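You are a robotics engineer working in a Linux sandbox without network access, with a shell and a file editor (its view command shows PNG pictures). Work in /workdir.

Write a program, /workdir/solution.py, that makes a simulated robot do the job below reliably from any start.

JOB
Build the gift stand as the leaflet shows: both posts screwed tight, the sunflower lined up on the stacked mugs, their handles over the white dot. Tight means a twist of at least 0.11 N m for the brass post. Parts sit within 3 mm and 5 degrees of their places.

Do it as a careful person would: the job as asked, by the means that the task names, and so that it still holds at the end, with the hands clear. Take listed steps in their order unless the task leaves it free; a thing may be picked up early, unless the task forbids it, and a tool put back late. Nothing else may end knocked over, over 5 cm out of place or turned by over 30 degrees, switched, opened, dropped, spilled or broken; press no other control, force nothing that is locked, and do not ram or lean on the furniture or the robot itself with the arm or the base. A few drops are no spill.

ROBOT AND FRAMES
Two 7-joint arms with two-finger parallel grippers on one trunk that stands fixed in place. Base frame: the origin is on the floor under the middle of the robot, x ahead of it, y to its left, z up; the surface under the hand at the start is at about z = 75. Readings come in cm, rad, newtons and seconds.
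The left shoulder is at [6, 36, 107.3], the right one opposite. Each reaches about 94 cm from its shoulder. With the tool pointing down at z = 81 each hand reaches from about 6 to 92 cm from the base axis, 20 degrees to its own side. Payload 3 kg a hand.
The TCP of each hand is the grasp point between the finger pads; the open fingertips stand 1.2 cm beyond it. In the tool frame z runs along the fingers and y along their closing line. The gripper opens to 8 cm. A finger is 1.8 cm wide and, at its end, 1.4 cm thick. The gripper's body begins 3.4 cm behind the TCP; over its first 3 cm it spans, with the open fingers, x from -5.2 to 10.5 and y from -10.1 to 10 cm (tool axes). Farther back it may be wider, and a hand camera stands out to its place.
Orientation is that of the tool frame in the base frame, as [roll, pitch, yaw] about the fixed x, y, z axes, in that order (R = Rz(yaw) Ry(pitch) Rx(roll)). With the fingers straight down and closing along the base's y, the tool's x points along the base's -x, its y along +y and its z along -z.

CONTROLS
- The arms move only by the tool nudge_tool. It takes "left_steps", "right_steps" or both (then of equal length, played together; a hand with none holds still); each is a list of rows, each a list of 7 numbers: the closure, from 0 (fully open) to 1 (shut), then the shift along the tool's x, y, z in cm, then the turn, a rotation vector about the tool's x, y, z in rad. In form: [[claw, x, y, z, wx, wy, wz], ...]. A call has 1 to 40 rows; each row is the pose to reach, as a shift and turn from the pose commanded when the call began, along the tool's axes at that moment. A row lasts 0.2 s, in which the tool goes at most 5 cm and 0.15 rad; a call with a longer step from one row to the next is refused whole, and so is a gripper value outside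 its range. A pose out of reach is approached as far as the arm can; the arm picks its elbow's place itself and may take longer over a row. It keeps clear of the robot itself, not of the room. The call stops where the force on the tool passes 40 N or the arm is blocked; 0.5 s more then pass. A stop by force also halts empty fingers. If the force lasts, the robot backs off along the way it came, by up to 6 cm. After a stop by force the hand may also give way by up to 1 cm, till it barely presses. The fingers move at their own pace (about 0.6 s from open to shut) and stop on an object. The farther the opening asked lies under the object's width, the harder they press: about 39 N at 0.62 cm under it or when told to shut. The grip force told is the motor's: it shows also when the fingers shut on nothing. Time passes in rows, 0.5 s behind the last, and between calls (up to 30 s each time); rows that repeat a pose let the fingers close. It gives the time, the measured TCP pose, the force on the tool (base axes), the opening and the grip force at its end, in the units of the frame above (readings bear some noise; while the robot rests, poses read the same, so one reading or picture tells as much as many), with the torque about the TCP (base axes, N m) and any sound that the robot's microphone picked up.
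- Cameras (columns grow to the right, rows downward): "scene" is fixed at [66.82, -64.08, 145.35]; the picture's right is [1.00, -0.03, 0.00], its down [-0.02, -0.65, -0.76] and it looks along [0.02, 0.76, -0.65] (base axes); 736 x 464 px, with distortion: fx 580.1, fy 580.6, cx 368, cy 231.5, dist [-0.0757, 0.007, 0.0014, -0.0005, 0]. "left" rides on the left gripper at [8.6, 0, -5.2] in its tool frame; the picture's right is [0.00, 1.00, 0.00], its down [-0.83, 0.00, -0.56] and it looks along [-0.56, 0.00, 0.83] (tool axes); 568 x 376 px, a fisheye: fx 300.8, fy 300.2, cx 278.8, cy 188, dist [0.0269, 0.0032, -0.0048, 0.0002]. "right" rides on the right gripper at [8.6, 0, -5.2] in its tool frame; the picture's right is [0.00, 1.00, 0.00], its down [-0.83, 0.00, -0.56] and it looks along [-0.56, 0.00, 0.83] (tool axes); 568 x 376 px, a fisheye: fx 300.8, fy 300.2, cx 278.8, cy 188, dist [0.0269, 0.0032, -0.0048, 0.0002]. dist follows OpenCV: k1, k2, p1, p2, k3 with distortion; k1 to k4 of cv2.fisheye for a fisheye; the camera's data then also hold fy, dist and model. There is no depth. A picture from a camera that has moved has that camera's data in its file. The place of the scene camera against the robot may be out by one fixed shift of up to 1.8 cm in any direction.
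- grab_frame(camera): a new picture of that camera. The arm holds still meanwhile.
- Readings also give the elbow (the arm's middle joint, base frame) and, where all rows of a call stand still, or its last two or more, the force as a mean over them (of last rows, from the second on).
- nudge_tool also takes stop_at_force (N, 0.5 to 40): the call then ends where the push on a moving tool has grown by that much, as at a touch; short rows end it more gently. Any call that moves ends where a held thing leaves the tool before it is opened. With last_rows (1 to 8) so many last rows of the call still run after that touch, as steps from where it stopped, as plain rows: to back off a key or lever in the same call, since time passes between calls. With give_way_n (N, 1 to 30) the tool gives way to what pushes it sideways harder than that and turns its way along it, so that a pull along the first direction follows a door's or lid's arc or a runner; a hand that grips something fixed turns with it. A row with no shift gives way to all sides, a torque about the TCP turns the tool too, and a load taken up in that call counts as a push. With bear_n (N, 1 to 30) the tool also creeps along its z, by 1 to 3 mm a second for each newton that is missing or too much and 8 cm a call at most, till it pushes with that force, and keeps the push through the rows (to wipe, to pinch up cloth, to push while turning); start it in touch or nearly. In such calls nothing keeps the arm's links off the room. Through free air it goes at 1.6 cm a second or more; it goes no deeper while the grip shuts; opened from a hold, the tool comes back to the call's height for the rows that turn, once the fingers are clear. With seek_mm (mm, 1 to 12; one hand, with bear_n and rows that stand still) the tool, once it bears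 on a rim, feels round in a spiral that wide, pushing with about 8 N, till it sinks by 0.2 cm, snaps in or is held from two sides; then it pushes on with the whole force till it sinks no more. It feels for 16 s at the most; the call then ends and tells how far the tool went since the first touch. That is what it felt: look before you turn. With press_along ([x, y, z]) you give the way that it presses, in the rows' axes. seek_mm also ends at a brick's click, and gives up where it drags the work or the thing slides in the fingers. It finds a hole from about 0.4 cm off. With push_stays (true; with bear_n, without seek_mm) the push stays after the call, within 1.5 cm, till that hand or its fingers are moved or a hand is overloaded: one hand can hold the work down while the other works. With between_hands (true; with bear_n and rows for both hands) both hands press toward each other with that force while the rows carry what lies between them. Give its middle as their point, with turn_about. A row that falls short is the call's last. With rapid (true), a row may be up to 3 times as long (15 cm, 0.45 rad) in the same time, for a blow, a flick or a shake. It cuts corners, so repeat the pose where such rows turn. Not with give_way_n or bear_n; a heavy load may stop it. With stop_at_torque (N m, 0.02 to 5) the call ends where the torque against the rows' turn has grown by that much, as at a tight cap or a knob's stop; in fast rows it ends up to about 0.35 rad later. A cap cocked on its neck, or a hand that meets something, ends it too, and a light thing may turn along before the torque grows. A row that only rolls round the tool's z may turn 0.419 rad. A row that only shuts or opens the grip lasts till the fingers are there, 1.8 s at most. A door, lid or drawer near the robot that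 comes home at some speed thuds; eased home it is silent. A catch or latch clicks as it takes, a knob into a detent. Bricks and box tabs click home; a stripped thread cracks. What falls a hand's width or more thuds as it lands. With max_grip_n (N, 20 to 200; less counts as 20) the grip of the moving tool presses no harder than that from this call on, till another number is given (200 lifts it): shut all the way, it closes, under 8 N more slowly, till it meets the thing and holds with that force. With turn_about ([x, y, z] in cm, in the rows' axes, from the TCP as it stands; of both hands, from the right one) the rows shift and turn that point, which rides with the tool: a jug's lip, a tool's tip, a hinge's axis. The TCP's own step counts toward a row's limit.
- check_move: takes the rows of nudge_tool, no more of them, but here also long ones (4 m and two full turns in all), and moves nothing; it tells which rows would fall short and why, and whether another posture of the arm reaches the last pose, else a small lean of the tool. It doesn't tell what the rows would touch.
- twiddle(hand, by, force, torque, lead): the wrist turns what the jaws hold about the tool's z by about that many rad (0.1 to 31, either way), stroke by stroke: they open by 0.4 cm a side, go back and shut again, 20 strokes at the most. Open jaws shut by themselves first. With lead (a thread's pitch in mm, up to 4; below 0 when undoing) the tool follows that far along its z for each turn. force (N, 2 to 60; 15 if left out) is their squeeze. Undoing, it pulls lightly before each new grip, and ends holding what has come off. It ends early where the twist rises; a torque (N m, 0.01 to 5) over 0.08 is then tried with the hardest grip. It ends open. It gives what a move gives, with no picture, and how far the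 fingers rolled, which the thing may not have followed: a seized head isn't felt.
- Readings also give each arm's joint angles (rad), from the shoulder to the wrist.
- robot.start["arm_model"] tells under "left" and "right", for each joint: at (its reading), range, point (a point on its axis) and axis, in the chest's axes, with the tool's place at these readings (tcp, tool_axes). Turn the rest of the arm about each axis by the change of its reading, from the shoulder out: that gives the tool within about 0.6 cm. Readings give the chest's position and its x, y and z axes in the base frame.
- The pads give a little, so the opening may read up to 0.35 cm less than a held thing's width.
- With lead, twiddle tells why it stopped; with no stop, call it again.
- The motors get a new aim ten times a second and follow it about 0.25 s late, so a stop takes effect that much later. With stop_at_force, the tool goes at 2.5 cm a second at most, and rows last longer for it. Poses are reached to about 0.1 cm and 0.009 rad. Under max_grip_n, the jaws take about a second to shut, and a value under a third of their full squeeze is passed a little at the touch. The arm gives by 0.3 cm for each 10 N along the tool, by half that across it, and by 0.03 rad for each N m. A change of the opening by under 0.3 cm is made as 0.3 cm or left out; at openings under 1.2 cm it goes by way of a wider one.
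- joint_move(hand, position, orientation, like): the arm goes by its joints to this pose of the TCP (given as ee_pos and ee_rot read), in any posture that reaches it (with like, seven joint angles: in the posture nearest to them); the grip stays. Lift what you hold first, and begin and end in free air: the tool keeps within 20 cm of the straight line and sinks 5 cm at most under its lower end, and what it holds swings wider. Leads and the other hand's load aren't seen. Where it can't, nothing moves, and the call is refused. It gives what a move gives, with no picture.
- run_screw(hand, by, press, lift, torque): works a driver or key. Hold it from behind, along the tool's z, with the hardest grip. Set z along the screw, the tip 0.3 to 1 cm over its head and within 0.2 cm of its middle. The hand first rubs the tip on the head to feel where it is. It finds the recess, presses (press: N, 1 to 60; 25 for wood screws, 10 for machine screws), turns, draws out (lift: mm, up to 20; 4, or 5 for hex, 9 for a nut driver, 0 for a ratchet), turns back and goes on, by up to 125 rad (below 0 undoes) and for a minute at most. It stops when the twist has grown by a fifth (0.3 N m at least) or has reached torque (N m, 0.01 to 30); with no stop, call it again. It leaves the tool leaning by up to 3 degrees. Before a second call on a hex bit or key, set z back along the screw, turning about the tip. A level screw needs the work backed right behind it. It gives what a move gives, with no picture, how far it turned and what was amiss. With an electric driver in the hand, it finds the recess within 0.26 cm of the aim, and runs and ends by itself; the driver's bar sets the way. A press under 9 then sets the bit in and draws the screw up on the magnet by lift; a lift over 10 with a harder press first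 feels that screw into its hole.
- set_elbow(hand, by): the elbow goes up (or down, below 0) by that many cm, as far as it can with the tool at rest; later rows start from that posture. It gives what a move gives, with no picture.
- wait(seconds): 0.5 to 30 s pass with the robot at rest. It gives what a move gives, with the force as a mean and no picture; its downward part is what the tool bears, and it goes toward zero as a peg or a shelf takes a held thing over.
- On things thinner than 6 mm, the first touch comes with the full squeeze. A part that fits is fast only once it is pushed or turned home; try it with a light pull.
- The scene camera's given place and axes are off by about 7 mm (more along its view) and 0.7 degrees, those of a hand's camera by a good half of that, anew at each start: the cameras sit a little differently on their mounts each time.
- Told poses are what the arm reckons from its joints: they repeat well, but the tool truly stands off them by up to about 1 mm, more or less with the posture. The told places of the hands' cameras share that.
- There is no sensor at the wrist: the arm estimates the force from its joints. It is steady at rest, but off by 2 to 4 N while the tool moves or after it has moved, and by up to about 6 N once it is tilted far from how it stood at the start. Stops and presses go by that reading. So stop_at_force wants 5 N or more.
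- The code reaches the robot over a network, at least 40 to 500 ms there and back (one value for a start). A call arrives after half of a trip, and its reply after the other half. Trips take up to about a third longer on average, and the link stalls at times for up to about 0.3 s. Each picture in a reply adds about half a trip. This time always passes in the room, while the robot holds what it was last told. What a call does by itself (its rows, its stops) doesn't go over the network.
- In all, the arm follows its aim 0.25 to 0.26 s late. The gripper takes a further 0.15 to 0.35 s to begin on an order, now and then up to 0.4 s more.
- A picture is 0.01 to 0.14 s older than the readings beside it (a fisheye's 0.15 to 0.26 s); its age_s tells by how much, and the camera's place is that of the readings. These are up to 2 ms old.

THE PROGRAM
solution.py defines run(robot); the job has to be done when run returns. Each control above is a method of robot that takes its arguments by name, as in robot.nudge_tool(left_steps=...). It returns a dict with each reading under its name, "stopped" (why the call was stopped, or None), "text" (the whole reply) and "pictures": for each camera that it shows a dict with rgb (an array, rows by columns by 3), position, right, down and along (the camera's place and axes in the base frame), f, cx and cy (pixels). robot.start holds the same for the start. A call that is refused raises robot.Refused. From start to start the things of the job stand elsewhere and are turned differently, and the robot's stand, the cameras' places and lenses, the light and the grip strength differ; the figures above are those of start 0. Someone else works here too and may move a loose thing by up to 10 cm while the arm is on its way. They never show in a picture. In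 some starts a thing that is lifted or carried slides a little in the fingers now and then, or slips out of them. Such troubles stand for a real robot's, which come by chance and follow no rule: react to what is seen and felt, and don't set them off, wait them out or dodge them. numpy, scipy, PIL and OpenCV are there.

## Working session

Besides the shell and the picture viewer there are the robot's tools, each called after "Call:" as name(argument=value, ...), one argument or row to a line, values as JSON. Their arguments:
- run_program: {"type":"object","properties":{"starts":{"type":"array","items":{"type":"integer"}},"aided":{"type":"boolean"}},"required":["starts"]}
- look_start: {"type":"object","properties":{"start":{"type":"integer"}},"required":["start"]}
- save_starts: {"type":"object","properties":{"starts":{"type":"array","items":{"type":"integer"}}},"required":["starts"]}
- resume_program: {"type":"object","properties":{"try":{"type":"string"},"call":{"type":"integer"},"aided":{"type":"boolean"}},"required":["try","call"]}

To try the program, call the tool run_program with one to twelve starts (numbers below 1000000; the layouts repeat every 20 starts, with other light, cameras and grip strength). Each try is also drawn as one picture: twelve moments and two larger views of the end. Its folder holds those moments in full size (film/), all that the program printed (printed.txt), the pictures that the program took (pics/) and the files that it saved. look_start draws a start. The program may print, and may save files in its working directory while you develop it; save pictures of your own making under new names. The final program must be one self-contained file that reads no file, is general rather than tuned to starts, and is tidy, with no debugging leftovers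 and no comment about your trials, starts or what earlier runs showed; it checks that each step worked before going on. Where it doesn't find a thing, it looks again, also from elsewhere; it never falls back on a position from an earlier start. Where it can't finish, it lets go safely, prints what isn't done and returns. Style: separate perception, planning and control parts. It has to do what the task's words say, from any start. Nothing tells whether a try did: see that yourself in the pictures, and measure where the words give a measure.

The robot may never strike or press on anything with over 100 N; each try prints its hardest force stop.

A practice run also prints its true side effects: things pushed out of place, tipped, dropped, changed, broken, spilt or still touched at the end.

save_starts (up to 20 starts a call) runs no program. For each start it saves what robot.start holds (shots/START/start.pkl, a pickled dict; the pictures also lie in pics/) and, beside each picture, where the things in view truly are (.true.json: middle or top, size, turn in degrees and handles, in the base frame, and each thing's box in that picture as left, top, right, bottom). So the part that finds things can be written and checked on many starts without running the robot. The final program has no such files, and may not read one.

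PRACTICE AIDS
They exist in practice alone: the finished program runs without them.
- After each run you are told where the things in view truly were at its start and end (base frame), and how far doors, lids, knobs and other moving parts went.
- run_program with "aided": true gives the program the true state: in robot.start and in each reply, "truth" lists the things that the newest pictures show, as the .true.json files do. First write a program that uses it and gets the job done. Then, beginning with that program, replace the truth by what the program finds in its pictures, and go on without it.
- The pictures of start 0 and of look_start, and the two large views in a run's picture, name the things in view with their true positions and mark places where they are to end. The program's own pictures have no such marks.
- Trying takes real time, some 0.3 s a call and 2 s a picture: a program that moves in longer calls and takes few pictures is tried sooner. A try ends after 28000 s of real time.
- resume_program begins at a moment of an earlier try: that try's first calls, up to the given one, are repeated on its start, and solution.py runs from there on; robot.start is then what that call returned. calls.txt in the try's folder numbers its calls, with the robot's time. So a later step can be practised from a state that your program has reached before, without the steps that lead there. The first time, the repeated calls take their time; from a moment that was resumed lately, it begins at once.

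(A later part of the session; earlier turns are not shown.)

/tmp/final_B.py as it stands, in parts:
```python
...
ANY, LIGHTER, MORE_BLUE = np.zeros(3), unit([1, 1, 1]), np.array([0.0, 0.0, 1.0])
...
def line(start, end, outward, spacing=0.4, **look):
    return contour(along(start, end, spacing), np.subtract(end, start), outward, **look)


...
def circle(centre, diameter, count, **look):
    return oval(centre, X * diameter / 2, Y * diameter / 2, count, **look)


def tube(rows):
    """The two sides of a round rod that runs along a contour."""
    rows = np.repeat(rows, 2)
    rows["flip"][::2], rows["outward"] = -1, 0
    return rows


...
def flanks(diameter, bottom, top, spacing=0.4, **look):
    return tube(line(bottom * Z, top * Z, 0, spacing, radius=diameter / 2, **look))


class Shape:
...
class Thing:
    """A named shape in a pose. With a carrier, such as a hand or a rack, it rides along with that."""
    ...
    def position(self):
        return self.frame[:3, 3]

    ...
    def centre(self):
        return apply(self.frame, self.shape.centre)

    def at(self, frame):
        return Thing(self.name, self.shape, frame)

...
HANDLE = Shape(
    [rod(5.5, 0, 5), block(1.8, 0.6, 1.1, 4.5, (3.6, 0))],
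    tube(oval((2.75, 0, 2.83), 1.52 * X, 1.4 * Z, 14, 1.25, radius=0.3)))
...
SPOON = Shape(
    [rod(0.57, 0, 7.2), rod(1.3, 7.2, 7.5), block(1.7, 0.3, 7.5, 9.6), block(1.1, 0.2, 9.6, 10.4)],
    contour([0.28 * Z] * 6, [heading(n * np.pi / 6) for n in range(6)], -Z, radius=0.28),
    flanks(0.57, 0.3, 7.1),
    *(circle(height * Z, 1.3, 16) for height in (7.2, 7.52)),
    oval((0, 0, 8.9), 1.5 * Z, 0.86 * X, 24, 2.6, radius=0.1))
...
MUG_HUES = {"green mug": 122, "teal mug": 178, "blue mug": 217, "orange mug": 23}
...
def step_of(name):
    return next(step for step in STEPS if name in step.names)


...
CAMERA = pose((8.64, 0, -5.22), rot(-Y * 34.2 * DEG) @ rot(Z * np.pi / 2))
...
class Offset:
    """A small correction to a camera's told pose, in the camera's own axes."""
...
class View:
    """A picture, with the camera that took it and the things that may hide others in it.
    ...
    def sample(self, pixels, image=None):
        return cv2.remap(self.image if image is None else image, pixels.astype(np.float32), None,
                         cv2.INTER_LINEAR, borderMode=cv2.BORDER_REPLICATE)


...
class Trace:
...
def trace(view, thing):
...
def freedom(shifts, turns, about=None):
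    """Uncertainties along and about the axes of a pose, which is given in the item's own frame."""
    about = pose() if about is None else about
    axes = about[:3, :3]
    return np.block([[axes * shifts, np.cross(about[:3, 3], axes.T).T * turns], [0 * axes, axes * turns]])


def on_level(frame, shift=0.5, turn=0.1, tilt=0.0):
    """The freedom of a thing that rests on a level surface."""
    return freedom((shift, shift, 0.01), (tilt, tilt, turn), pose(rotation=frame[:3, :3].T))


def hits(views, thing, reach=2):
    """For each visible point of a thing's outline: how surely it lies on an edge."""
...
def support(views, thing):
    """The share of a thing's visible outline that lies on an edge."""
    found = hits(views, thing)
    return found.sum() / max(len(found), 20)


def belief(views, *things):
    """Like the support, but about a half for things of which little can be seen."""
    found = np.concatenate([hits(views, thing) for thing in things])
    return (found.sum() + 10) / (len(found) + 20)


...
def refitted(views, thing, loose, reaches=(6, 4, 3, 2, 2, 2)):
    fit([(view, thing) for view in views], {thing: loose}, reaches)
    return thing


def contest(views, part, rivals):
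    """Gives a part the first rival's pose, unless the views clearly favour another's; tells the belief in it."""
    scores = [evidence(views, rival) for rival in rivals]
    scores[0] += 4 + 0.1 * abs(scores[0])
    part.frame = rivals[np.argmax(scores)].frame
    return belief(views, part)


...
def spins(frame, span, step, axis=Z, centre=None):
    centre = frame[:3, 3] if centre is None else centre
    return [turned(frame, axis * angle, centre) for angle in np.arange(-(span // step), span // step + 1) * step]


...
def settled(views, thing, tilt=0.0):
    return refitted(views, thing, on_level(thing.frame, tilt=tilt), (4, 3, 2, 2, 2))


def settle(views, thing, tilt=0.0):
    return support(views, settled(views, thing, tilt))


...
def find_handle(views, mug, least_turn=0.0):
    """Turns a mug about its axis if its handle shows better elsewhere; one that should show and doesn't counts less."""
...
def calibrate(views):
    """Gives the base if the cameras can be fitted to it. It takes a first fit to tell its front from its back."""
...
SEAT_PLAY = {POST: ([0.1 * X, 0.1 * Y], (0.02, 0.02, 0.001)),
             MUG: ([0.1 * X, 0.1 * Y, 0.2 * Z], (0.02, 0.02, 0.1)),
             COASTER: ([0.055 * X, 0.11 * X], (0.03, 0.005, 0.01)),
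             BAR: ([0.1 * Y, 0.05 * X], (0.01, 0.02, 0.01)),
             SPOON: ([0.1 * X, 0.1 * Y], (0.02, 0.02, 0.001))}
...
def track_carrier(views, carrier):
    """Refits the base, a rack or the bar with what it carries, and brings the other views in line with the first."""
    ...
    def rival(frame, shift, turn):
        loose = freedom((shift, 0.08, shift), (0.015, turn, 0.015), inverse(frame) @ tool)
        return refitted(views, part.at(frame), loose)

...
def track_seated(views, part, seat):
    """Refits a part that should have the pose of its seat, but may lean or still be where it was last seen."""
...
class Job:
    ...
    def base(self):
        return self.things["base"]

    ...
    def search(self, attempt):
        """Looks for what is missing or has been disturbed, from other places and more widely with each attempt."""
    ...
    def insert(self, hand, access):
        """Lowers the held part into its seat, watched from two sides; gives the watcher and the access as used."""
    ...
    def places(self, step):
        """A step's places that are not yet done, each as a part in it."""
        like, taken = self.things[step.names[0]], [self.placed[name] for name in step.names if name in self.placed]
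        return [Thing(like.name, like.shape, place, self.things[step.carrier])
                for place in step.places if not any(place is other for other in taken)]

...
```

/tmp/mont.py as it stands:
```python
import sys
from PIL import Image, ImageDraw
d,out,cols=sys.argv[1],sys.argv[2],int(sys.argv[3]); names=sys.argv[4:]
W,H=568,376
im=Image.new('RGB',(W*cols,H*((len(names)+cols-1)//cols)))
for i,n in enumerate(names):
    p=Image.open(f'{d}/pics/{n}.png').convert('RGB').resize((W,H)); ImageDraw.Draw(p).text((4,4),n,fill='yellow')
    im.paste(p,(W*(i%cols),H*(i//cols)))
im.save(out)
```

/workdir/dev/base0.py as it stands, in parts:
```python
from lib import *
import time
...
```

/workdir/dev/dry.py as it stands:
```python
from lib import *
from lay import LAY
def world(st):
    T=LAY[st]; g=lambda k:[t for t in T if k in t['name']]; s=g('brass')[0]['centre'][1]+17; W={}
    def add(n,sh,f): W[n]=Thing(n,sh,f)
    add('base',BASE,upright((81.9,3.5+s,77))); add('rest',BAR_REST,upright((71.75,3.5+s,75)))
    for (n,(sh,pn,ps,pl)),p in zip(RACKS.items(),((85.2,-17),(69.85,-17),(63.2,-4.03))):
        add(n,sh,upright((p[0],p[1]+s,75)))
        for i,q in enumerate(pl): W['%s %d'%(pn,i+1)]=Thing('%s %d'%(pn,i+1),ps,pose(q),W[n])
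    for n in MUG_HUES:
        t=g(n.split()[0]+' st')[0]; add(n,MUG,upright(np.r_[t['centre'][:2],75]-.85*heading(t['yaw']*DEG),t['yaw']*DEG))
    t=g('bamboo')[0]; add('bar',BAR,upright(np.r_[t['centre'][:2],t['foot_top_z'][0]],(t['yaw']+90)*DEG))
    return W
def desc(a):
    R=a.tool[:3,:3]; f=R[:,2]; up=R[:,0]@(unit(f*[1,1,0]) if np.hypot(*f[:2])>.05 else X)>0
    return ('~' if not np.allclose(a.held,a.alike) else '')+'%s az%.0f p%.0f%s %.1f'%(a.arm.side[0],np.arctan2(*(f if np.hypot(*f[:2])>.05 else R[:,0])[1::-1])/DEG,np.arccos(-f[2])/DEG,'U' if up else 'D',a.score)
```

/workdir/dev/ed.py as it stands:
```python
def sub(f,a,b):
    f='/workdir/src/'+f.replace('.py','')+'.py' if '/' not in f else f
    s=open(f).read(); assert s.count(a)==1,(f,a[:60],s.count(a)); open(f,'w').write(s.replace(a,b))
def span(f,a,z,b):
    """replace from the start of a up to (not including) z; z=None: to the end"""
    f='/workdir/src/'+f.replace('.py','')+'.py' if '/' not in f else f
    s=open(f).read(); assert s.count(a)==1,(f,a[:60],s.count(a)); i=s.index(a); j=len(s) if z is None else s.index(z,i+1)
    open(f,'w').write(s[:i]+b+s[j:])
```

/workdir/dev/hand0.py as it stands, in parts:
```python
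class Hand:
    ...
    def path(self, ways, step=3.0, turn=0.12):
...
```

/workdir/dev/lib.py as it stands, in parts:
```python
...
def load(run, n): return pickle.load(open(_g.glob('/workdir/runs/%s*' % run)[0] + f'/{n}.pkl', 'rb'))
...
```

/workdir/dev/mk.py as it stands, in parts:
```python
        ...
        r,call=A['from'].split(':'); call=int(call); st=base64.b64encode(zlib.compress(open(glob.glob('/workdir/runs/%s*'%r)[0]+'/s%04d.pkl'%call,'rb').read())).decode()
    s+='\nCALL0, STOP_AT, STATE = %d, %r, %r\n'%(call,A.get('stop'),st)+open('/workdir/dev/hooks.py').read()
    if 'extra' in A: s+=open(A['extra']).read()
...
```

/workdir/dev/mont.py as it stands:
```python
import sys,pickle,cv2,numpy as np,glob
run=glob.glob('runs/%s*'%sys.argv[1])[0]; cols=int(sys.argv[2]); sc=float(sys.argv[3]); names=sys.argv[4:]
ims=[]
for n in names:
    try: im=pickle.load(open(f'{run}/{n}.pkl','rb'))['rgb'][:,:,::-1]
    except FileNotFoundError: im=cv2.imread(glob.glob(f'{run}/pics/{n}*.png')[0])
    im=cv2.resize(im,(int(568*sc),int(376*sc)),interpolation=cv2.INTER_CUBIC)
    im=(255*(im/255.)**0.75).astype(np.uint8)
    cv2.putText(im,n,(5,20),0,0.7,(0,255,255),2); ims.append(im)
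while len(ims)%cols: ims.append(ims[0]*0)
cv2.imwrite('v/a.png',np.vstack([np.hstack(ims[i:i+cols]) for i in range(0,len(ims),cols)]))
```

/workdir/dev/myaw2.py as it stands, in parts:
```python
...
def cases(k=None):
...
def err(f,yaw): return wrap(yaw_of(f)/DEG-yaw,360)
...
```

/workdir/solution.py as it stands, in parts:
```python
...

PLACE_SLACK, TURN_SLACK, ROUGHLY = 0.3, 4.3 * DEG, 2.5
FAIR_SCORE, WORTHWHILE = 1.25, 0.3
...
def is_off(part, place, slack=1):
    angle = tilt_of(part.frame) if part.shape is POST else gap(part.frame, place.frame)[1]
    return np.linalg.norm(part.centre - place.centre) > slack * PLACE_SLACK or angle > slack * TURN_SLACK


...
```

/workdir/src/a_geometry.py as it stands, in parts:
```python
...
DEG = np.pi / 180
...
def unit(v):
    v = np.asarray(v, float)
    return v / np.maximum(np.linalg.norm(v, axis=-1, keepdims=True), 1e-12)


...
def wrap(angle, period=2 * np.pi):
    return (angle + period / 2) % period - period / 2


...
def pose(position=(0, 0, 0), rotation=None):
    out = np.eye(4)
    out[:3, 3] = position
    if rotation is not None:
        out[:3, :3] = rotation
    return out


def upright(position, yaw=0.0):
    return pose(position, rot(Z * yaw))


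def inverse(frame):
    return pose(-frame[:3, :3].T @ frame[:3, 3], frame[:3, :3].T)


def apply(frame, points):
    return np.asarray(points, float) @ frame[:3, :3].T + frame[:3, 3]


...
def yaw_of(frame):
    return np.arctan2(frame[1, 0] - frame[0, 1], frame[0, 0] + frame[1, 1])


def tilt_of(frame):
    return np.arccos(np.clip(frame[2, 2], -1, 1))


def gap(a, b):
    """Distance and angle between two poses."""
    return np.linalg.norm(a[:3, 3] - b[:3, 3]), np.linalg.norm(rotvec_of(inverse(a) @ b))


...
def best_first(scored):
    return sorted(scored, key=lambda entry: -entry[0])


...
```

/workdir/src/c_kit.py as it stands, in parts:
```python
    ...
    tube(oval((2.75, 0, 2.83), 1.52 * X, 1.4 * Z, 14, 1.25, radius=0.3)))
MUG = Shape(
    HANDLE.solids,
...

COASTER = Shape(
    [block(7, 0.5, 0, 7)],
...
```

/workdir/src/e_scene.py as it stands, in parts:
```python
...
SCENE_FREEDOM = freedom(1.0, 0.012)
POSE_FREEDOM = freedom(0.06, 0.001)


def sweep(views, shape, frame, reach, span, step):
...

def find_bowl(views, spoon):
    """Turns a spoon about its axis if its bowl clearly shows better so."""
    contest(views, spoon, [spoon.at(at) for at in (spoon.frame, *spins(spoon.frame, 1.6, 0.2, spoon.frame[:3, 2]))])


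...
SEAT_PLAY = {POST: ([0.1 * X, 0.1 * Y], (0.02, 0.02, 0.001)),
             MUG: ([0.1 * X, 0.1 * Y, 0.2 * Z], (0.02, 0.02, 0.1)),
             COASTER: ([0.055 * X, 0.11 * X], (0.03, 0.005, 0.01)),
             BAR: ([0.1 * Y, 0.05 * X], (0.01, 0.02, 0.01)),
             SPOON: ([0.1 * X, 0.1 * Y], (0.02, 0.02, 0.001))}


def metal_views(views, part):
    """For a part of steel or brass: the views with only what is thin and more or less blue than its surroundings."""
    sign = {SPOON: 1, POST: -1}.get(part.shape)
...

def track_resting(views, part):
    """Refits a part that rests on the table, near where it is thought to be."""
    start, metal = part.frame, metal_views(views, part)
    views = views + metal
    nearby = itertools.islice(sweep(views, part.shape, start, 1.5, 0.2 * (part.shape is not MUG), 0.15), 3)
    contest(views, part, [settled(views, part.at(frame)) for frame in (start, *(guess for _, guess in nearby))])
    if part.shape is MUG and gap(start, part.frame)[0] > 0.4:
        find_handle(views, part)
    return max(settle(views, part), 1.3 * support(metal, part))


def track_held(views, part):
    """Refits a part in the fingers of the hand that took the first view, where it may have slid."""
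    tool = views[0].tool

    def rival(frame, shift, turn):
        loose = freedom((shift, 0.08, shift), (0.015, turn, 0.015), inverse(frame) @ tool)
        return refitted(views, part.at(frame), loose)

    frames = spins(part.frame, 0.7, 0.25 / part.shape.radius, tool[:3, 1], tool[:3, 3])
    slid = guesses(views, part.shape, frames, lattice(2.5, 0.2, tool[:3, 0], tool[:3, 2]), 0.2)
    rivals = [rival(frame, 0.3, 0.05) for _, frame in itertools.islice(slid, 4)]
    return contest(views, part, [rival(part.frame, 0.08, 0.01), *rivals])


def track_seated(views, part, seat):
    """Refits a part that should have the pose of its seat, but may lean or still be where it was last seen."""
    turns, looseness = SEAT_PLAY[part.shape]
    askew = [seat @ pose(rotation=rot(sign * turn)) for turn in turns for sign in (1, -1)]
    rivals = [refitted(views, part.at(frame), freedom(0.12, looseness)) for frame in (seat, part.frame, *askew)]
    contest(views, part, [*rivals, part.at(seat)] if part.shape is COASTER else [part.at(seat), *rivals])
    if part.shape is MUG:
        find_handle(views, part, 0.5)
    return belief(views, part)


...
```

```bash
cd /workdir; rm -rf /tmp/src_bak_9; cp -r src /tmp/src_bak_9; cat > /tmp/p2.py <<'E'
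import sys; sys.path.insert(0,'/workdir/dev')
from ed import *
span('c_kit','MUG = Shape(','COASTER = Shape(','''WHITE_SIDE = Shape(
    HANDLE.solids,
    HANDLE.outline,
    *(line((2.66, y, 0.6), (2.66, y, 4.5), unit([-0.2, y, 0]), face=unit([2.66, y, 0])) for y in (0.72, -0.72)))
MUG = Shape(
    HANDLE.solids,
    tube(circle((0, 0, 5), 5.09, 36, radius=0.22, contrast=LIGHTER)),
    flanks(5.5, 0.6, 4.5),
    WHITE_SIDE.outline)

''')
sub('e_scene','def find_bowl(views, spoon):','''def whiteness(views, thing):
    """At how many points of its outline a thing is whiter than what lies beside it, less those at which it isn't."""
    count = 0.0
    for view in views:
        traced = trace(view, thing)
        if len(traced.points):
            inner, outer = view.sample(traced.pixels + np.multiply.outer((-1, 1), traced.normals)).min(-1)
            count += np.tanh((inner - outer) / 0.1).sum()
    return count


def align_handle(views, mug):
    """Turns a mug a little to where its white handle and the stripe behind that show, if they do so clearly."""
    frames = spins(mug.frame, 0.3, 0.012, mug.frame[:3, 2])
    count, frame = best_first([(whiteness(views, Thing(mug.name, WHITE_SIDE, at)), at) for at in frames])[0]
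    if count > CLEAR_HANDLE:
        mug.frame = frame
    return count > CLEAR_HANDLE


def find_bowl(views, spoon):''')
sub('e_scene','POSE_FREEDOM = freedom(0.06, 0.001)\n','POSE_FREEDOM = freedom(0.06, 0.001)\nCLEAR_HANDLE = 12\n')
sub('e_scene','MUG: ([0.1 * X, 0.1 * Y, 0.2 * Z], (0.02, 0.02, 0.1)),','MUG: ([0.1 * X, 0.1 * Y], (0.02, 0.02, 0.005)),')
sub('e_scene','''             SPOON: ([0.1 * X, 0.1 * Y], (0.02, 0.02, 0.001))}
''','''             SPOON: ([0.1 * X, 0.1 * Y], (0.02, 0.02, 0.001))}

# A mug stands level, or else tilts by more than this, as when its foot is caught on a rim.
LEAST_PERCH = 4.2 * DEG
''')
sub('e_scene','''def track_resting(views, part):
''','''def track_mug(views, mug, yaw):
    """Levels a mug that isn't perched, and turns it as its handle shows or, if that hardly does, to a yaw."""
    if tilt_of(mug.frame) < LEAST_PERCH:
        mug.frame = upright(apply(mug.frame, 4 * Z) - 4 * Z, yaw)
        refitted(views, mug, on_level(mug.frame, 0.2, 0.005), (3, 2, 2))
    if not align_handle(views, mug):
        find_handle(views, mug, 0.3)
        align_handle(views, mug)


def track_resting(views, part):
''')
sub('e_scene','''    if part.shape is MUG and gap(start, part.frame)[0] > 0.4:
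        find_handle(views, part)
    return max(settle(views, part), 1.3 * support(metal, part))
''','''    settled(views, part)
    if part.shape is MUG:
        if gap(start, part.frame)[0] > 0.4:
            find_handle(views, part)
            start = part.frame
        track_mug(views, part, yaw_of(start))
    return max(support(views, part), 1.3 * support(metal, part))
''')
sub('e_scene','''    return contest(views, part, [rival(part.frame, 0.08, 0.01), *rivals])
''','''    contest(views, part, [rival(part.frame, 0.08, 0.01), *rivals])
    if part.shape is MUG:
        align_handle(views, part)
    return belief(views, part)
''')
sub('e_scene','''    turns, looseness = SEAT_PLAY[part.shape]
''','''    (turns, looseness), yaw = SEAT_PLAY[part.shape], yaw_of(part.frame)
''')
sub('e_scene','''        find_handle(views, part, 0.5)
    return belief''','''        track_mug(views, part, yaw)
    return belief''')
E
./py /tmp/p2.py; grep -n "def yaw_of" -A4 src/a_geometry.py; grep -n "def best_first" -A4 src/*.py; grep -n "def upright" -A4 src/*.py
cat > dev/mrep.py <<'E'
from lib import *
import json
from PIL import Image
run=sys.argv[1]; D='/workdir/runs/'+run+'/pics/'
names=sorted(f.split('/')[-1][:-4] for f in _g.glob(D+'*.png'))
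M={s:Offset() for s in ('left','right','scene')}; W={}
def view(n):
    p=json.load(open(D+n+'.json')); p['rgb']=np.asarray(Image.open(D+n+'.png').convert('RGB')); s=n.split('_')[1]
    for k in ('position','right','down','along'): p[k]=np.array(p[k])
    ax=Rotation.from_matrix(np.transpose([p['right'],p['down'],p['along']])).as_matrix()
    tool=pose(p['position'],ax)@inverse(CAMERA)
    return View(p,tool,M[s],[],W)
sv=[n for n in names if 'scene' not in n][4:12]; print(sv)
V=[view(n) for n in sv]; base=calibrate(V); W['base']=base; print(base.position,yaw_of(base.frame)/DEG)
for g in sys.argv[2:]:
    k,*ns=g.split(':'); V=[view(next(n for n in names if n.startswith(x))) for x in ns]
    for lv,name in enumerate(MUG_HUES):
        W.pop(name,None)
        if lv<int(k): W[name]=Thing(name,MUG,step_of(name).places[0],base)
    s=track_carrier(V,base); out=[]
    for name in list(MUG_HUES)[:int(k)]:
        m=W[name]; e=m.frame; c=track_seated(V,m,e)
        out.append('%s %.2f w%.0f yaw %.1f tilt %.1f'%(name[:4],c,whiteness(V,Thing(name,WHITE_SIDE,m.frame)),wrap(yaw_of(m.frame)-yaw_of(e))/DEG,tilt_of(m.frame)/DEG))
    print(g,'%.2f'%s,'%.1f'%(yaw_of(base.frame)/DEG),out)
E
sed -i 's/^from lib import \*/from lib import *\nimport glob as _g/' dev/mrep.py
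time ./py dev/mrep.py 038_start151 1:419:421 1:441:443 2:450:452 2:476 3:482:484 3:492 3:496 2:508 2:521 3:527:529 3:552:554 4:560:562; ls runs/038_start154/pics/*.png | xargs -n1 basename | tr '\n' ' '
```

```text
75:def yaw_of(frame):
76-    return np.arctan2(frame[1, 0] - frame[0, 1], frame[0, 0] + frame[1, 1])
77-
78-
79-def tilt_of(frame):
src/a_geometry.py:99:def best_first(scored):
src/a_geometry.py-100-    return sorted(scored, key=lambda entry: -entry[0])
src/a_geometry.py-101-
src/a_geometry.py-102-
src/a_geometry.py-103-def heading(azimuth):
src/a_geometry.py:54:def upright(position, yaw=0.0):
src/a_geometry.py-55-    return pose(position, rot(Z * yaw))
src/a_geometry.py-56-
src/a_geometry.py-57-
src/a_geometry.py-58-def inverse(frame):
['013_left', '018_left', '023_left', '028_left', '035_right', '040_right', '045_right', '050_right']
[81.86 13.45 76.84] -0.09364842719390692
1:419:421 0.85 -1.5 ['gree 0.80 w21 yaw 0.8 tilt 0.0']
1:441:443 0.61 -1.4 ['gree 0.43 w33 yaw 0.7 tilt 0.0']
2:450:452 0.72 -1.5 ['gree 0.47 w30 yaw 3.4 tilt 0.0', 'teal 0.69 w35 yaw -1.0 tilt 0.0']
2:476 0.67 -1.6 ['gree 0.60 w27 yaw 0.7 tilt 4.4', 'teal 0.54 w21 yaw -0.1 tilt 0.0']
3:482:484 0.67 -1.4 ['gree 0.48 w26 yaw 1.4 tilt 0.0', 'teal 0.45 w23 yaw -0.1 tilt 0.0', 'blue 0.57 w30 yaw -1.0 tilt 0.0']
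3:492 0.88 -1.4 ['gree 0.54 w0 yaw 0.0 tilt 0.0', 'teal 0.56 w0 yaw 0.0 tilt 0.0', 'blue 0.84 w4 yaw -0.1 tilt 0.0']
3:496 0.88 -1.4 ['gree 0.50 w0 yaw 0.0 tilt 0.0', 'teal 0.62 w3 yaw -0.0 tilt 5.7', 'blue 0.83 w-5 yaw 140.2 tilt 0.0']
2:508 0.67 -1.3 ['gree 0.67 w32 yaw 0.0 tilt 0.0', 'teal 0.58 w26 yaw -5.4 tilt 0.0']
2:521 0.65 -1.3 ['gree 0.64 w36 yaw -0.8 tilt 4.2', 'teal 0.66 w27 yaw -4.8 tilt 0.0']
3:527:529 0.72 -1.4 ['gree 0.68 w37 yaw -0.7 tilt 4.2', 'teal 0.67 w26 yaw -4.8 tilt 4.3', 'blue 0.79 w34 yaw -8.9 tilt 0.0']
3:552:554 0.71 -1.2 ['gree 0.51 w37 yaw -2.0 tilt 0.0', 'teal 0.56 w38 yaw -4.1 tilt 0.0', 'blue 0.67 w54 yaw -9.7 tilt 0.0']
4:560:562 0.70 -1.2 ['gree 0.47 w21 yaw -2.6 tilt 0.0', 'teal 0.46 w34 yaw -5.6 tilt 0.0', 'blue 0.66 w41 yaw -10.3 tilt 0.0', 'oran 0.80 w35 yaw 3.5 tilt 0.0']
000_left.png 000_right.png 000_scene.png 002_left.png 004_right.png 005_scene.png 013_left.png 018_left.png 023_left.png 028_left.png 036_right.png 041_right.png 046_right.png 051_right.png 055_scene.png 062_left.png 074_left.png 077_right.png 084_left.png 087_right.png 096_left.png 1002_left.png 1004_right.png 1010_left.png 1012_right.png 285_left.png 420_left.png 428_right.png 439_right.png 442_left.png 448_right.png 450_left.png 457_left.png 556_left.png 562_left.png 593_left.png 595_right.png 601_left.png 603_right.png 610_right.png 627_right.png 629_left.png 635_right.png 637_left.png 644_left.png 657_left.png 659_right.png 665_left.png 667_right.png 678_left.png 688_left.png 690_right.png 696_left.png 698_right.png 707_left.png 719_left.png 721_right.png 727_left.png 729_right.png 736_left.png 747_left.png 749_right.png 755_left.png 757_right.png 763_right.png 774_right.png 776_left.png 783_right.png 786_left.png 793_right.png 803_right.png 805_left.png 812_right.png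 814_left.png 820_left.png 832_left.png 834_right.png 841_left.png 843_right.png 850_left.png 860_left.png 862_right.png 869_left.png 871_right.png 880_left.png 890_left.png 892_right.png 898_left.png 900_right.png 907_right.png 918_right.png 920_left.png 927_right.png 929_left.png 936_left.png 947_left.png 949_right.png 955_left.png 957_right.png 964_left.png 975_left.png 977_right.png 983_left.png 985_right.png 992_left.png 
real	0m26.823s
user	0m26.290s
sys	0m0.568s
```

```bash
cd /workdir; grep -E "seated [a-z]+ mug" runs/03[347]_*/log.txt | ./py -c "
import sys,re,numpy as np
for l in sys.stdin:
    m=re.search(r'runs/(\S+)/log.txt:#(\d+) \S+ seated (\w+) mug (\S+) off \[(.*?)\] TRUE (\[.*?\]) yaw (\S+) tilt (\d+)',l)
    if not m: continue
    v=np.array(m[5].split(),float); t=np.hypot(v[3],v[4])
    if (t>3.5 or 3<int(m[8])<15) and float(m[4])>0.45: print(m[1],m[2],m[3],m[4],v.round(2),m[6],m[7],m[8])
"
cat > dev/myaw4.py <<'E'
from myaw2 import *
import re
out=[]
for it,V,mug,W in cases(int(sys.argv[1])):
    l=it[5]; e0=err(mug.frame,it[4])
    if it[2]=='held': continue
    if it[2]=='seated':
        f=mug.frame; b=W['base']
        on=np.linalg.norm(mug.centre[:2]-b.position[:2])<4
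        seat=b.frame@step_of(mug.name).places[0] if on else upright([*f[:2,3],b.position[2]-2],yaw_of(f))
        if np.linalg.norm(seat[:3,3]-f[:3,3])>1: continue
        s=track_seated(V,mug,seat)
    else: s=track_resting(V,mug); on=False
    w=Thing(mug.name,WHITE_SIDE,mug.frame)
    out.append((it[:4],on,s,e0,err(mug.frame,it[4]),tilt_of(mug.frame)/DEG,whiteness(V,w),len(hits(V,w)),np.linalg.norm(mug.centre-mug.at(seat).centre) if it[2]=='seated' else 0))
pickle.dump(out,open('/tmp/myaw4_%s.pkl'%sys.argv[1],'wb'))
E
cat > dev/myaw5.py <<'E'
import pickle,numpy as np
O=sum((pickle.load(open('/tmp/myaw4_%d.pkl'%i,'rb')) for i in (0,1)),[])
for kind in ('resting','seated'):
    o=[x for x in O if x[0][2]==kind]; print(kind,len(o),np.percentile([abs(x[4]) for x in o],[50,90,97,100]).round(1),'ratio',np.percentile([x[6]/x[7] for x in o if x[7]>16],[0,2,5,25,50]).round(2),'belief',np.percentile([x[2] for x in o],[0,2,5,25]).round(2))
    for x in o:
        if abs(x[4])>2.5 or x[5]>1 or x[8]>0.22 or (x[7]>16 and x[6]/x[7]<0.25): print('  ',x[0][0],x[0][1],x[0][3],x[1],np.round(x[2:],2))
E
time (./py dev/myaw4.py 0 & ./py dev/myaw4.py 1; wait); ./py dev/myaw5.py
```

```text
resting 138 [ 0.4  1.   5.3 95.1] ratio [-0.03  0.05  0.19  0.82  0.92] belief [0.   0.08 0.81 0.93]
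   037_start124 [421] blue mug False [ 0.81  5.41  5.41  0.   -0.56 17.    0.  ]
   037_start135 [420] green mug False [ 0.   -9.3  -9.3   0.   -0.07 10.    0.  ]
   037_start136 [356] teal mug False [ 0.91  0.06  0.1   0.    4.17 25.    0.  ]
   034_start102 [353] teal mug False [9.000e-02 5.400e-01 9.507e+01 0.000e+00 3.030e+00 1.500e+01 0.000e+00]
   033_start90 [411] orange mug False [ 8.000e-02 -1.770e+00  8.704e+01  0.000e+00 -9.300e-01  1.600e+01
  0.000e+00]
   034_start103 [471] orange mug False [  0.07   7.76 -23.76   0.     5.97  20.     0.  ]
   034_start114 [316] green mug False [ 0.19  2.43  4.28  0.    1.98 33.    0.  ]
seated 139 [0.3 0.7 1.  2.8] ratio [0.24 0.34 0.49 0.58 0.66] belief [0.65 0.69 0.71 0.78]
   034_start114 [416, 418] teal mug False [ 0.78  0.   -0.05  0.   10.09 42.    0.05]
   037_start135 [568, 570] blue mug True [ 7.100e-01 -3.000e-02 -2.800e+00  0.000e+00  2.561e+01  3.900e+01
  3.000e-02]
   033_start86 [531, 533] blue mug True [   0.8  -123.81   -0.65    0.      6.27   10.      1.71]
real	2m22.002s
user	4m19.773s
sys	0m14.129s
```

```bash
cd /workdir; cat > /tmp/p3.py <<'E'
import sys; sys.path.insert(0,'/workdir/dev')
from ed import *
span('e_scene','def track_mug(','def track_resting(','''def track_mug(views, mug, yaw):
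    """Levels a mug that isn't perched, and turns it as its handle shows or, if the views can't tell, to a yaw."""
    if tilt_of(mug.frame) < LEAST_PERCH:
        mug.frame = upright(apply(mug.frame, 4 * Z) - 4 * Z, yaw)
        refitted(views, mug, on_level(mug.frame, 0.2, 0.005), (3, 2, 2))
    if not align_handle(views, mug):
        other, side = mug.at(mug.frame), Thing(mug.name, WHITE_SIDE, mug.frame)
        find_handle(views, other, 0.3)
        if align_handle(views, other) or whiteness(views, side) + 4 < 0.15 * len(hits(views, side)):
            mug.frame = other.frame


''')
E
./py /tmp/p3.py; sed -i "s/'%s %.2f w%.0f yaw/'%s %.2f n%d w%.0f yaw/; s/(name\[:4\],c,/(name[:4],c,len(hits(V,Thing(name,WHITE_SIDE,m.frame))),/" dev/mrep.py
(./py dev/mrep.py 038_start151 3:482:484 3:492 3:496 3:536 & ./py dev/mrep.py 038_start154 1:601:603 2:635:637 3:665:667 3:696:698 4:727:729; wait); cat runs/038_start154/printed.txt;  ./py /tmp/mont.py runs/038_start154 /tmp/m1.png 3 644_left 657_left 659_right 665_left 667_right 678_left 688_left 690_right 696_left 698_right 727_left 729_right
```

```text
['013_left', '018_left', '023_left', '028_left', '035_right', '040_right', '045_right', '050_right']
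[81.86 13.45 76.84] -0.09364842719390692
3:482:484 0.67 -1.4 ['gree 0.49 n59 w26 yaw 1.4 tilt 0.0', 'teal 0.46 n59 w24 yaw -0.1 tilt 0.0', 'blue 0.57 n58 w30 yaw -1.0 tilt 0.0']
3:492 0.88 -1.4 ['gree 0.54 n0 w0 yaw 0.0 tilt 0.0', 'teal 0.56 n0 w0 yaw 0.0 tilt 0.0', 'blue 0.84 n10 w4 yaw -0.1 tilt 0.0']
3:496 0.88 -1.4 ['gree 0.50 n0 w0 yaw 0.0 tilt 0.0', 'teal 0.62 n6 w3 yaw -0.0 tilt 5.7', 'blue 0.79 n15 w7 yaw -0.2 tilt 0.0']
3:536 0.72 -1.4 ['gree 0.68 n0 w0 yaw 0.0 tilt 0.0', 'teal 0.65 n0 w0 yaw 0.0 tilt 0.0', 'blue 0.75 n0 w0 yaw 0.0 tilt 0.0']
['013_left', '018_left', '023_left', '028_left', '036_right', '041_right', '046_right', '051_right']
[81.9   8.38 76.96] 0.04926281040381957
1:601:603 0.89 2.5 ['gree 0.71 n63 w50 yaw -0.0 tilt 0.0']
2:635:637 0.83 2.7 ['gree 0.71 n0 w0 yaw -0.0 tilt 0.0', 'teal 0.57 n0 w0 yaw -0.0 tilt 0.0']
3:665:667 0.63 2.5 ['gree 0.80 n44 w34 yaw 0.0 tilt 4.4', 'teal 0.72 n45 w34 yaw 0.1 tilt 0.0', 'blue 0.23 n10 w-4 yaw 146.1 tilt 6.4']
3:696:698 0.74 2.4 ['gree 0.65 n25 w21 yaw 0.7 tilt 0.0', 'teal 0.78 n25 w24 yaw 0.0 tilt 0.0', 'blue 0.25 n24 w3 yaw -0.0 tilt 0.0']
4:727:729 0.62 2.5 ['gree 0.67 n44 w32 yaw 0.1 tilt 4.3', 'teal 0.56 n45 w23 yaw -0.7 tilt 0.0', 'blue 0.56 n46 w31 yaw -4.7 tilt 0.0', 'oran 0.24 n36 w-1 yaw 45.8 tilt 6.5']
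Setback: the post 1 did not get tight.
The gift stand is built.
```

View /tmp/m1.png

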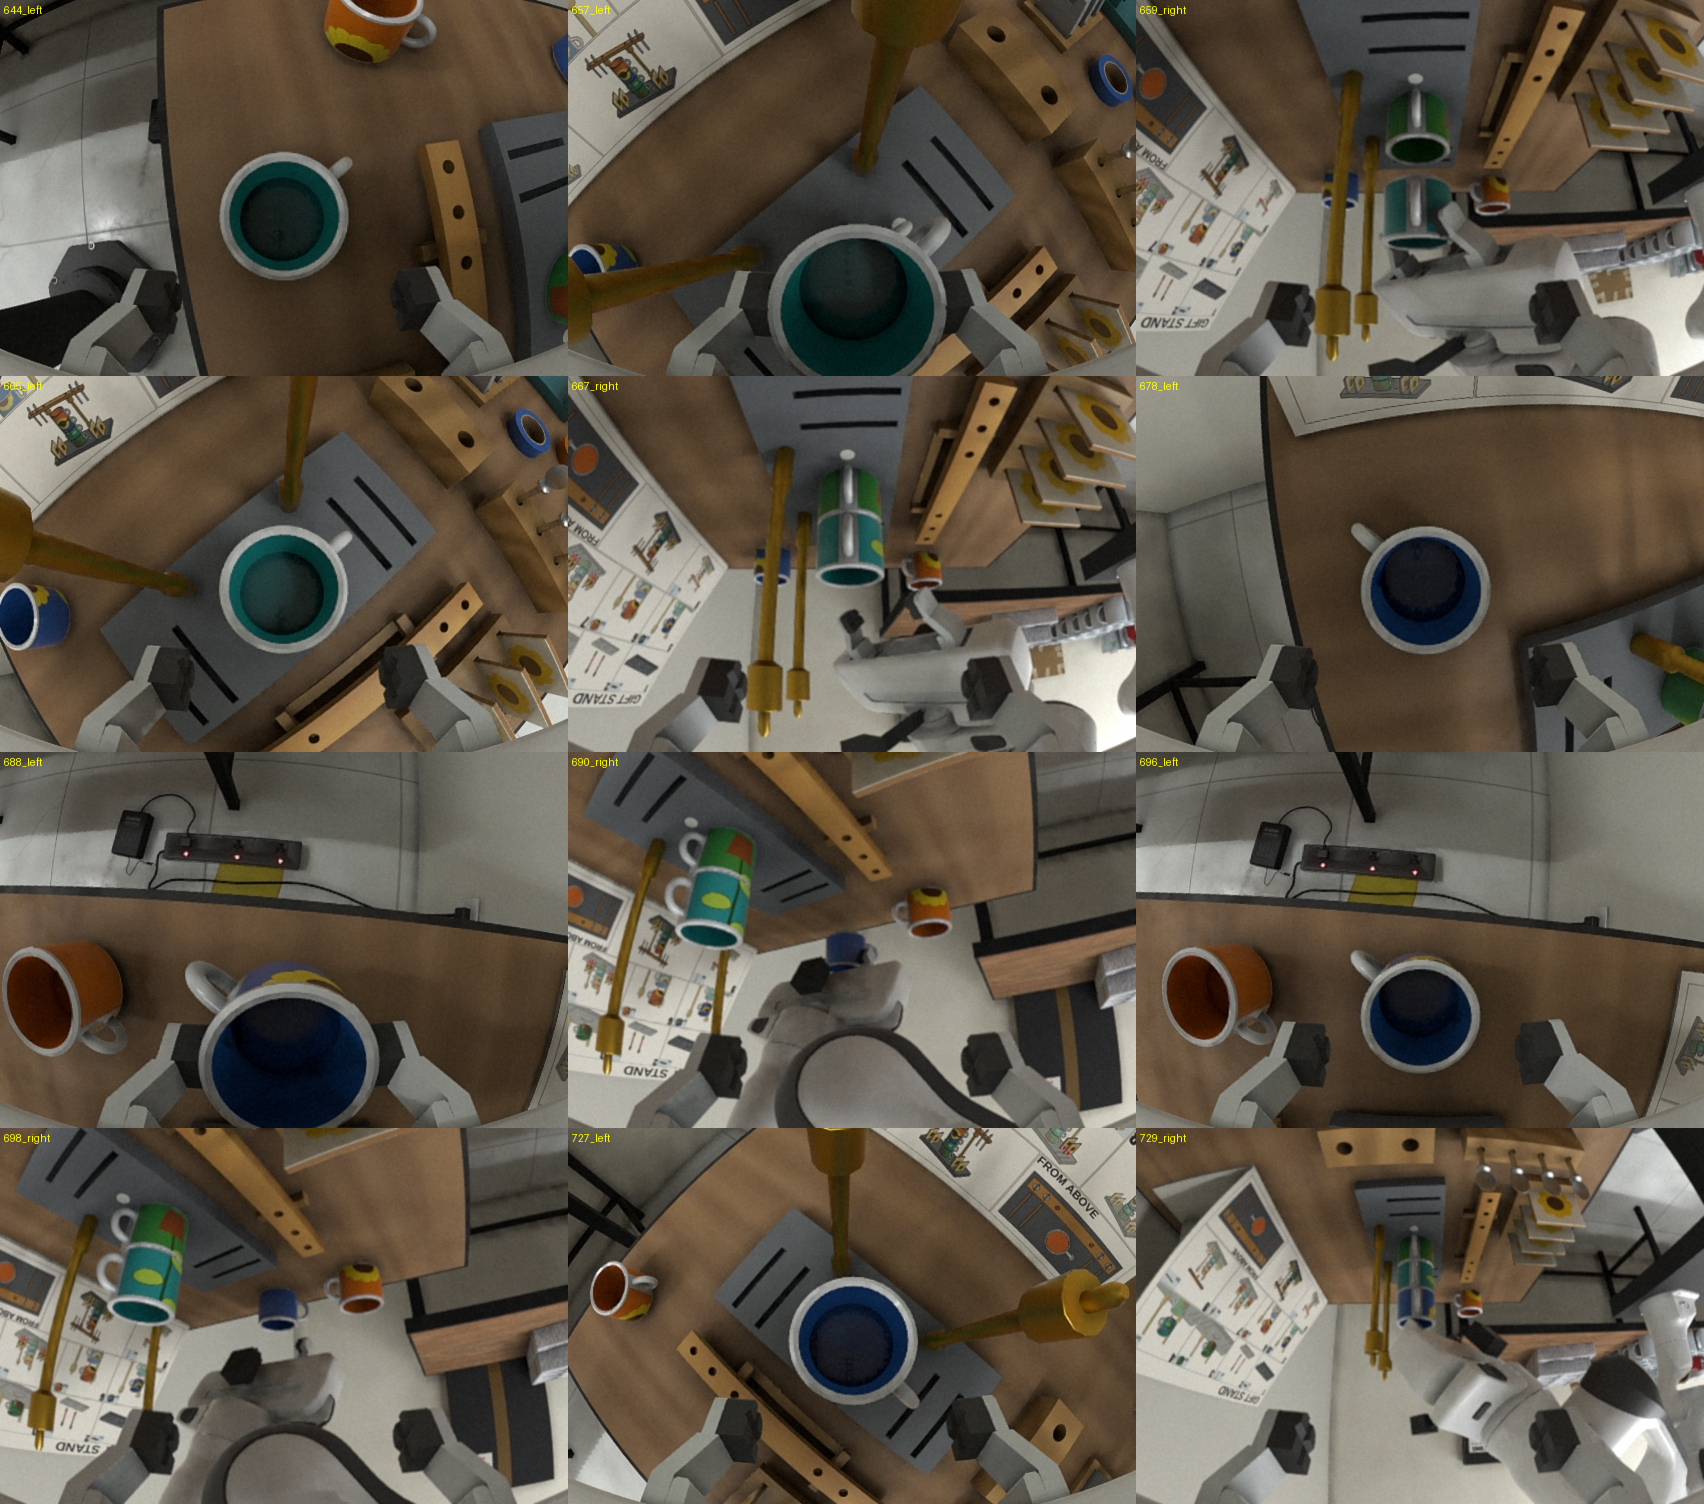

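```bash
cd /workdir; cat > /tmp/p4.py <<'E'
import sys; sys.path.insert(0,'/workdir/dev')
from ed import *
sub('i_job','PLACE_SLACK, TURN_SLACK, ROUGHLY = 0.3, 4.3 * DEG, 2.5','PLACE_SLACK, TURN_SLACK, MUG_TURN_SLACK, ROUGHLY = 0.3, 4.3 * DEG, 3.7 * DEG, 2.5')
sub('i_job','''    return np.linalg.norm(part.centre - place.centre) > slack * PLACE_SLACK or angle > slack * TURN_SLACK
''','''    most = MUG_TURN_SLACK if part.shape is MUG else TURN_SLACK
    return np.linalg.norm(part.centre - place.centre) > slack * PLACE_SLACK or angle > slack * most
''')
E
./py /tmp/p4.py; for d in runs/03[2-8]_*; do echo $(basename $d) $(stat -c %y $d/solution.py $d/calls.txt | cut -c12-19); done | awk '{print}' | tr '\n' ';' | cut -c1-2500; echo; cat dev/fake.py | head -70; (timeout 200 ./py dev/fake.py 11 2>&1 | tail -5) & (sed -i 's/if it\[2\]==.held.: continue/if it[2]=="held" or it[0][:3]!="037": continue/' dev/myaw4.py; timeout 200 ./py dev/myaw4.py 0; cp /tmp/myaw4_0.pkl /tmp/myaw4_1.pkl; ./py dev/myaw5.py); wait; ./py dev/mrep.py 038_start154 2:719:721
```

```text
032_start65 16:30:35 00:00:00;033_start81 16:45:31 00:00:00;033_start84 16:46:08 00:00:00;033_start86 16:46:13 00:00:00;033_start87 16:46:11 00:00:00;033_start90 16:45:31 00:00:00;033_start92 16:45:31 00:00:00;033_start95 16:45:27 00:00:00;033_start96 16:46:13 00:00:00;034_start100 19:12:27 00:00:00;034_start102 19:11:05 00:00:00;034_start103 19:11:04 00:00:00;034_start105 19:11:49 00:00:00;034_start108 19:12:30 00:00:00;034_start109 19:11:47 00:00:00;034_start111 19:11:49 00:00:00;034_start113 19:11:05 00:00:00;034_start114 19:11:45 00:00:00;034_start117 19:12:30 00:00:00;034_start118 19:12:25 00:00:00;034_start119 19:11:04 00:00:00;035_start0 21:01:10 00:00:00;036_start100 21:21:30 00:00:00;037_start120 22:27:28 00:00:00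;037_start121 22:28:07 00:00:00;037_start122 22:27:28 00:00:00;037_start123 22:28:08 00:00:00;037_start124 22:26:55 00:00:00;037_start126 22:26:55 00:00:00;037_start127 22:28:06 00:00:00;037_start129 22:28:06 00:00:00;037_start130 22:26:56 00:00:00;037_start132 22:27:29 00:00:00;037_start135 22:27:26 00:00:00;037_start136 22:26:54 00:00:00;038_start140 01:01:43 00:00:00;038_start141 01:01:07 00:00:00;038_start143 01:00:33 00:00:00;038_start145 01:00:33 00:00:00;038_start148 01:00:33 00:00:00;038_start150 01:01:07 00:00:00;038_start151 01:01:39 00:00:00;038_start153 01:00:33 00:00:00;038_start154 01:01:05 00:00:00;038_start157 01:01:05 00:00:00;038_start158 01:01:38 00:00:00;038_start159 01:01:42 00:00:00;

# fake.py layouts... : job logic + planning against an ideal robot
from dry import *
import types
G=globals(); import lib
class Fake:
    class Refused(Exception): pass
    def __init__(s):
        s.p={a.side:parking(a,pose((50,30*a.sign,108),rot(Z*0)@TOOL_DOWN)) for a in ARMS}; s.w={'left':8.,'right':8.}; s.t=0; s.start=s.reply(); s.low=9
    def reply(s):
        r={'stopped':None,'text':''}
        for k,p in s.p.items(): r.update({k+'_ee_pos':p[:3,3],k+'_ee_rot':Rotation.from_matrix(p[:3,:3]).as_euler('xyz'),k+'_force':[0,0,0],k+'_wrist_torque':[0,0,.3*(s.w[k]<2.5)],k+'_grip_width':s.w[k],k+'_joint angles':[0.]*7,k+'_elbow':ARMS[k=='right'].posture(p).elbow})
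        return r
    def nudge_tool(s,**kw):
        k='left' if 'left_steps' in kw else 'right'; rows=np.array(kw[k+'_steps']); assert len(rows)<=40
        d=np.diff(np.vstack([np.zeros(7),rows]),axis=0); assert np.linalg.norm(d[:,1:4],axis=1).max()<=5 and np.linalg.norm(d[:,4:],axis=1).max()<=.15,(np.linalg.norm(d[:,4:],axis=1).max())
        s.p[k]=s.p[k]@pose(rows[-1,1:4],rot(rows[-1,4:])); s.t+=.2*len(rows)+1
        s.w[k]=8*(1-rows[-1,0]) if rows[-1,0]<1 else (s.job.tried[-1][1].width-.1 if s.job.tried else 0)
        return s.reply()
    def wait(s,seconds): s.t+=seconds+.4; return s.reply()
    def check_move(s,**kw): s.t+=.4; return s.reply()
def trial(st,W=None):
    R=Fake(); job=R.job=Job(R); job.things.update(W or world(st)); out=[]; t0=time.time()
    job.things['leaflet']=Thing('leaflet',LEAFLET,pose((99,job.base.position[1],75),rot(Y*LEAFLET_LEAN)))
    job.area=job.room().area(); job.look=lambda hand=None: hand and hand.rest()
    def rel(v,p,e): p.frame=e; return 1
    lib.track_carrier=lib.track_resting=lib.track_held=lambda *a:1; lib.track_seated=rel
    carry,screw,draw=job.carry,job.screw,job.draw_out
    def c(p,w):
        seat=w.put.site.seat
        if seat is TABLE_SEAT or w.score<1.6 or '-v' in sys.argv: out.append('%s%s[%s > %s]'%(p.name,' STAGE@%s'%tw(w.put.frame)[[0,1,5]].round() if seat is TABLE_SEAT else '',desc(w.pick),desc(w.put)))
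        return carry(p,w)
    def d(b):
        p=b.position.copy(); r=draw(b); out.append('DRAG %s %s'%(r,(b.position-p).round(1))); return r
    job.carry,job.draw_out=c,d; watch=job.watch
    def wa(h,a):
        r=watch(h,a)
        if not r or '-v' in sys.argv: out.append('W(%s)'%(r and ((r.frame@CAMERA)[:3,3]-h.load.centre).round() if r else h.load.name))
        return r
    job.watch=wa
    job.note_loss=lambda m: out.append('LOSS '+str(m))
    try: job.build(); job.finish()
    except Mishap as m: out.append('FAIL '+str(m))
    print(st,'cpu',round(time.time()-t0),'sim',round(R.t),'; '.join(out).replace(' mug',''),flush=True)
if __name__=='__main__':
    for st in sys.argv[1:]:
        if st[0]!='-': trial(int(st))
resting 58 [0.4 1.4 6.5 9.3] ratio [-0.03 -0.03 -0.03  0.17  0.83] belief [0.   0.   0.   0.91]
   037_start124 [421] blue mug False [ 0.81  5.41  5.41  0.   -0.56 17.    0.  ]
   037_start135 [420] green mug False [ 0.   -9.3  -9.3   0.   -0.07 10.    0.  ]
   037_start136 [356] teal mug False [ 0.91  0.06  0.1   0.    4.17 25.    0.  ]
   037_start124 [421] blue mug False [ 0.81  5.41  5.41  0.   -0.56 17.    0.  ]
   037_start135 [420] green mug False [ 0.   -9.3  -9.3   0.   -0.07 10.    0.  ]
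   037_start136 [356] teal mug False [ 0.91  0.06  0.1   0.    4.17 25.    0.  ]
seated 54 [0.3 0.9 1.6 1.9] ratio [0.46 0.46 0.51 0.59 0.68] belief [0.69 0.69 0.72 0.8 ]
11 cpu 60 sim 1198 blue[l az-38 p52U 1.4 > l az50 p52U 1.7]; bar STAGE@[ 66.  28. -45.][l az-93 p30U 2.3 > l az-135 p30U 2.3]; spoon 2[l az0 p35D 2.1 > l az0 p35D 1.3]; spoon 4[l az0 p25D 2.5 > l az0 p25D 1.4]
['013_left', '018_left', '023_left', '028_left', '036_right', '041_right', '046_right', '051_right']
[81.9   8.38 76.96] 0.04926281040381957
2:719:721 0.61 2.5 ['gree 0.54 n43 w30 yaw -2.1 tilt 5.5', 'teal 0.40 n59 w26 yaw -1.4 tilt 0.0']
```

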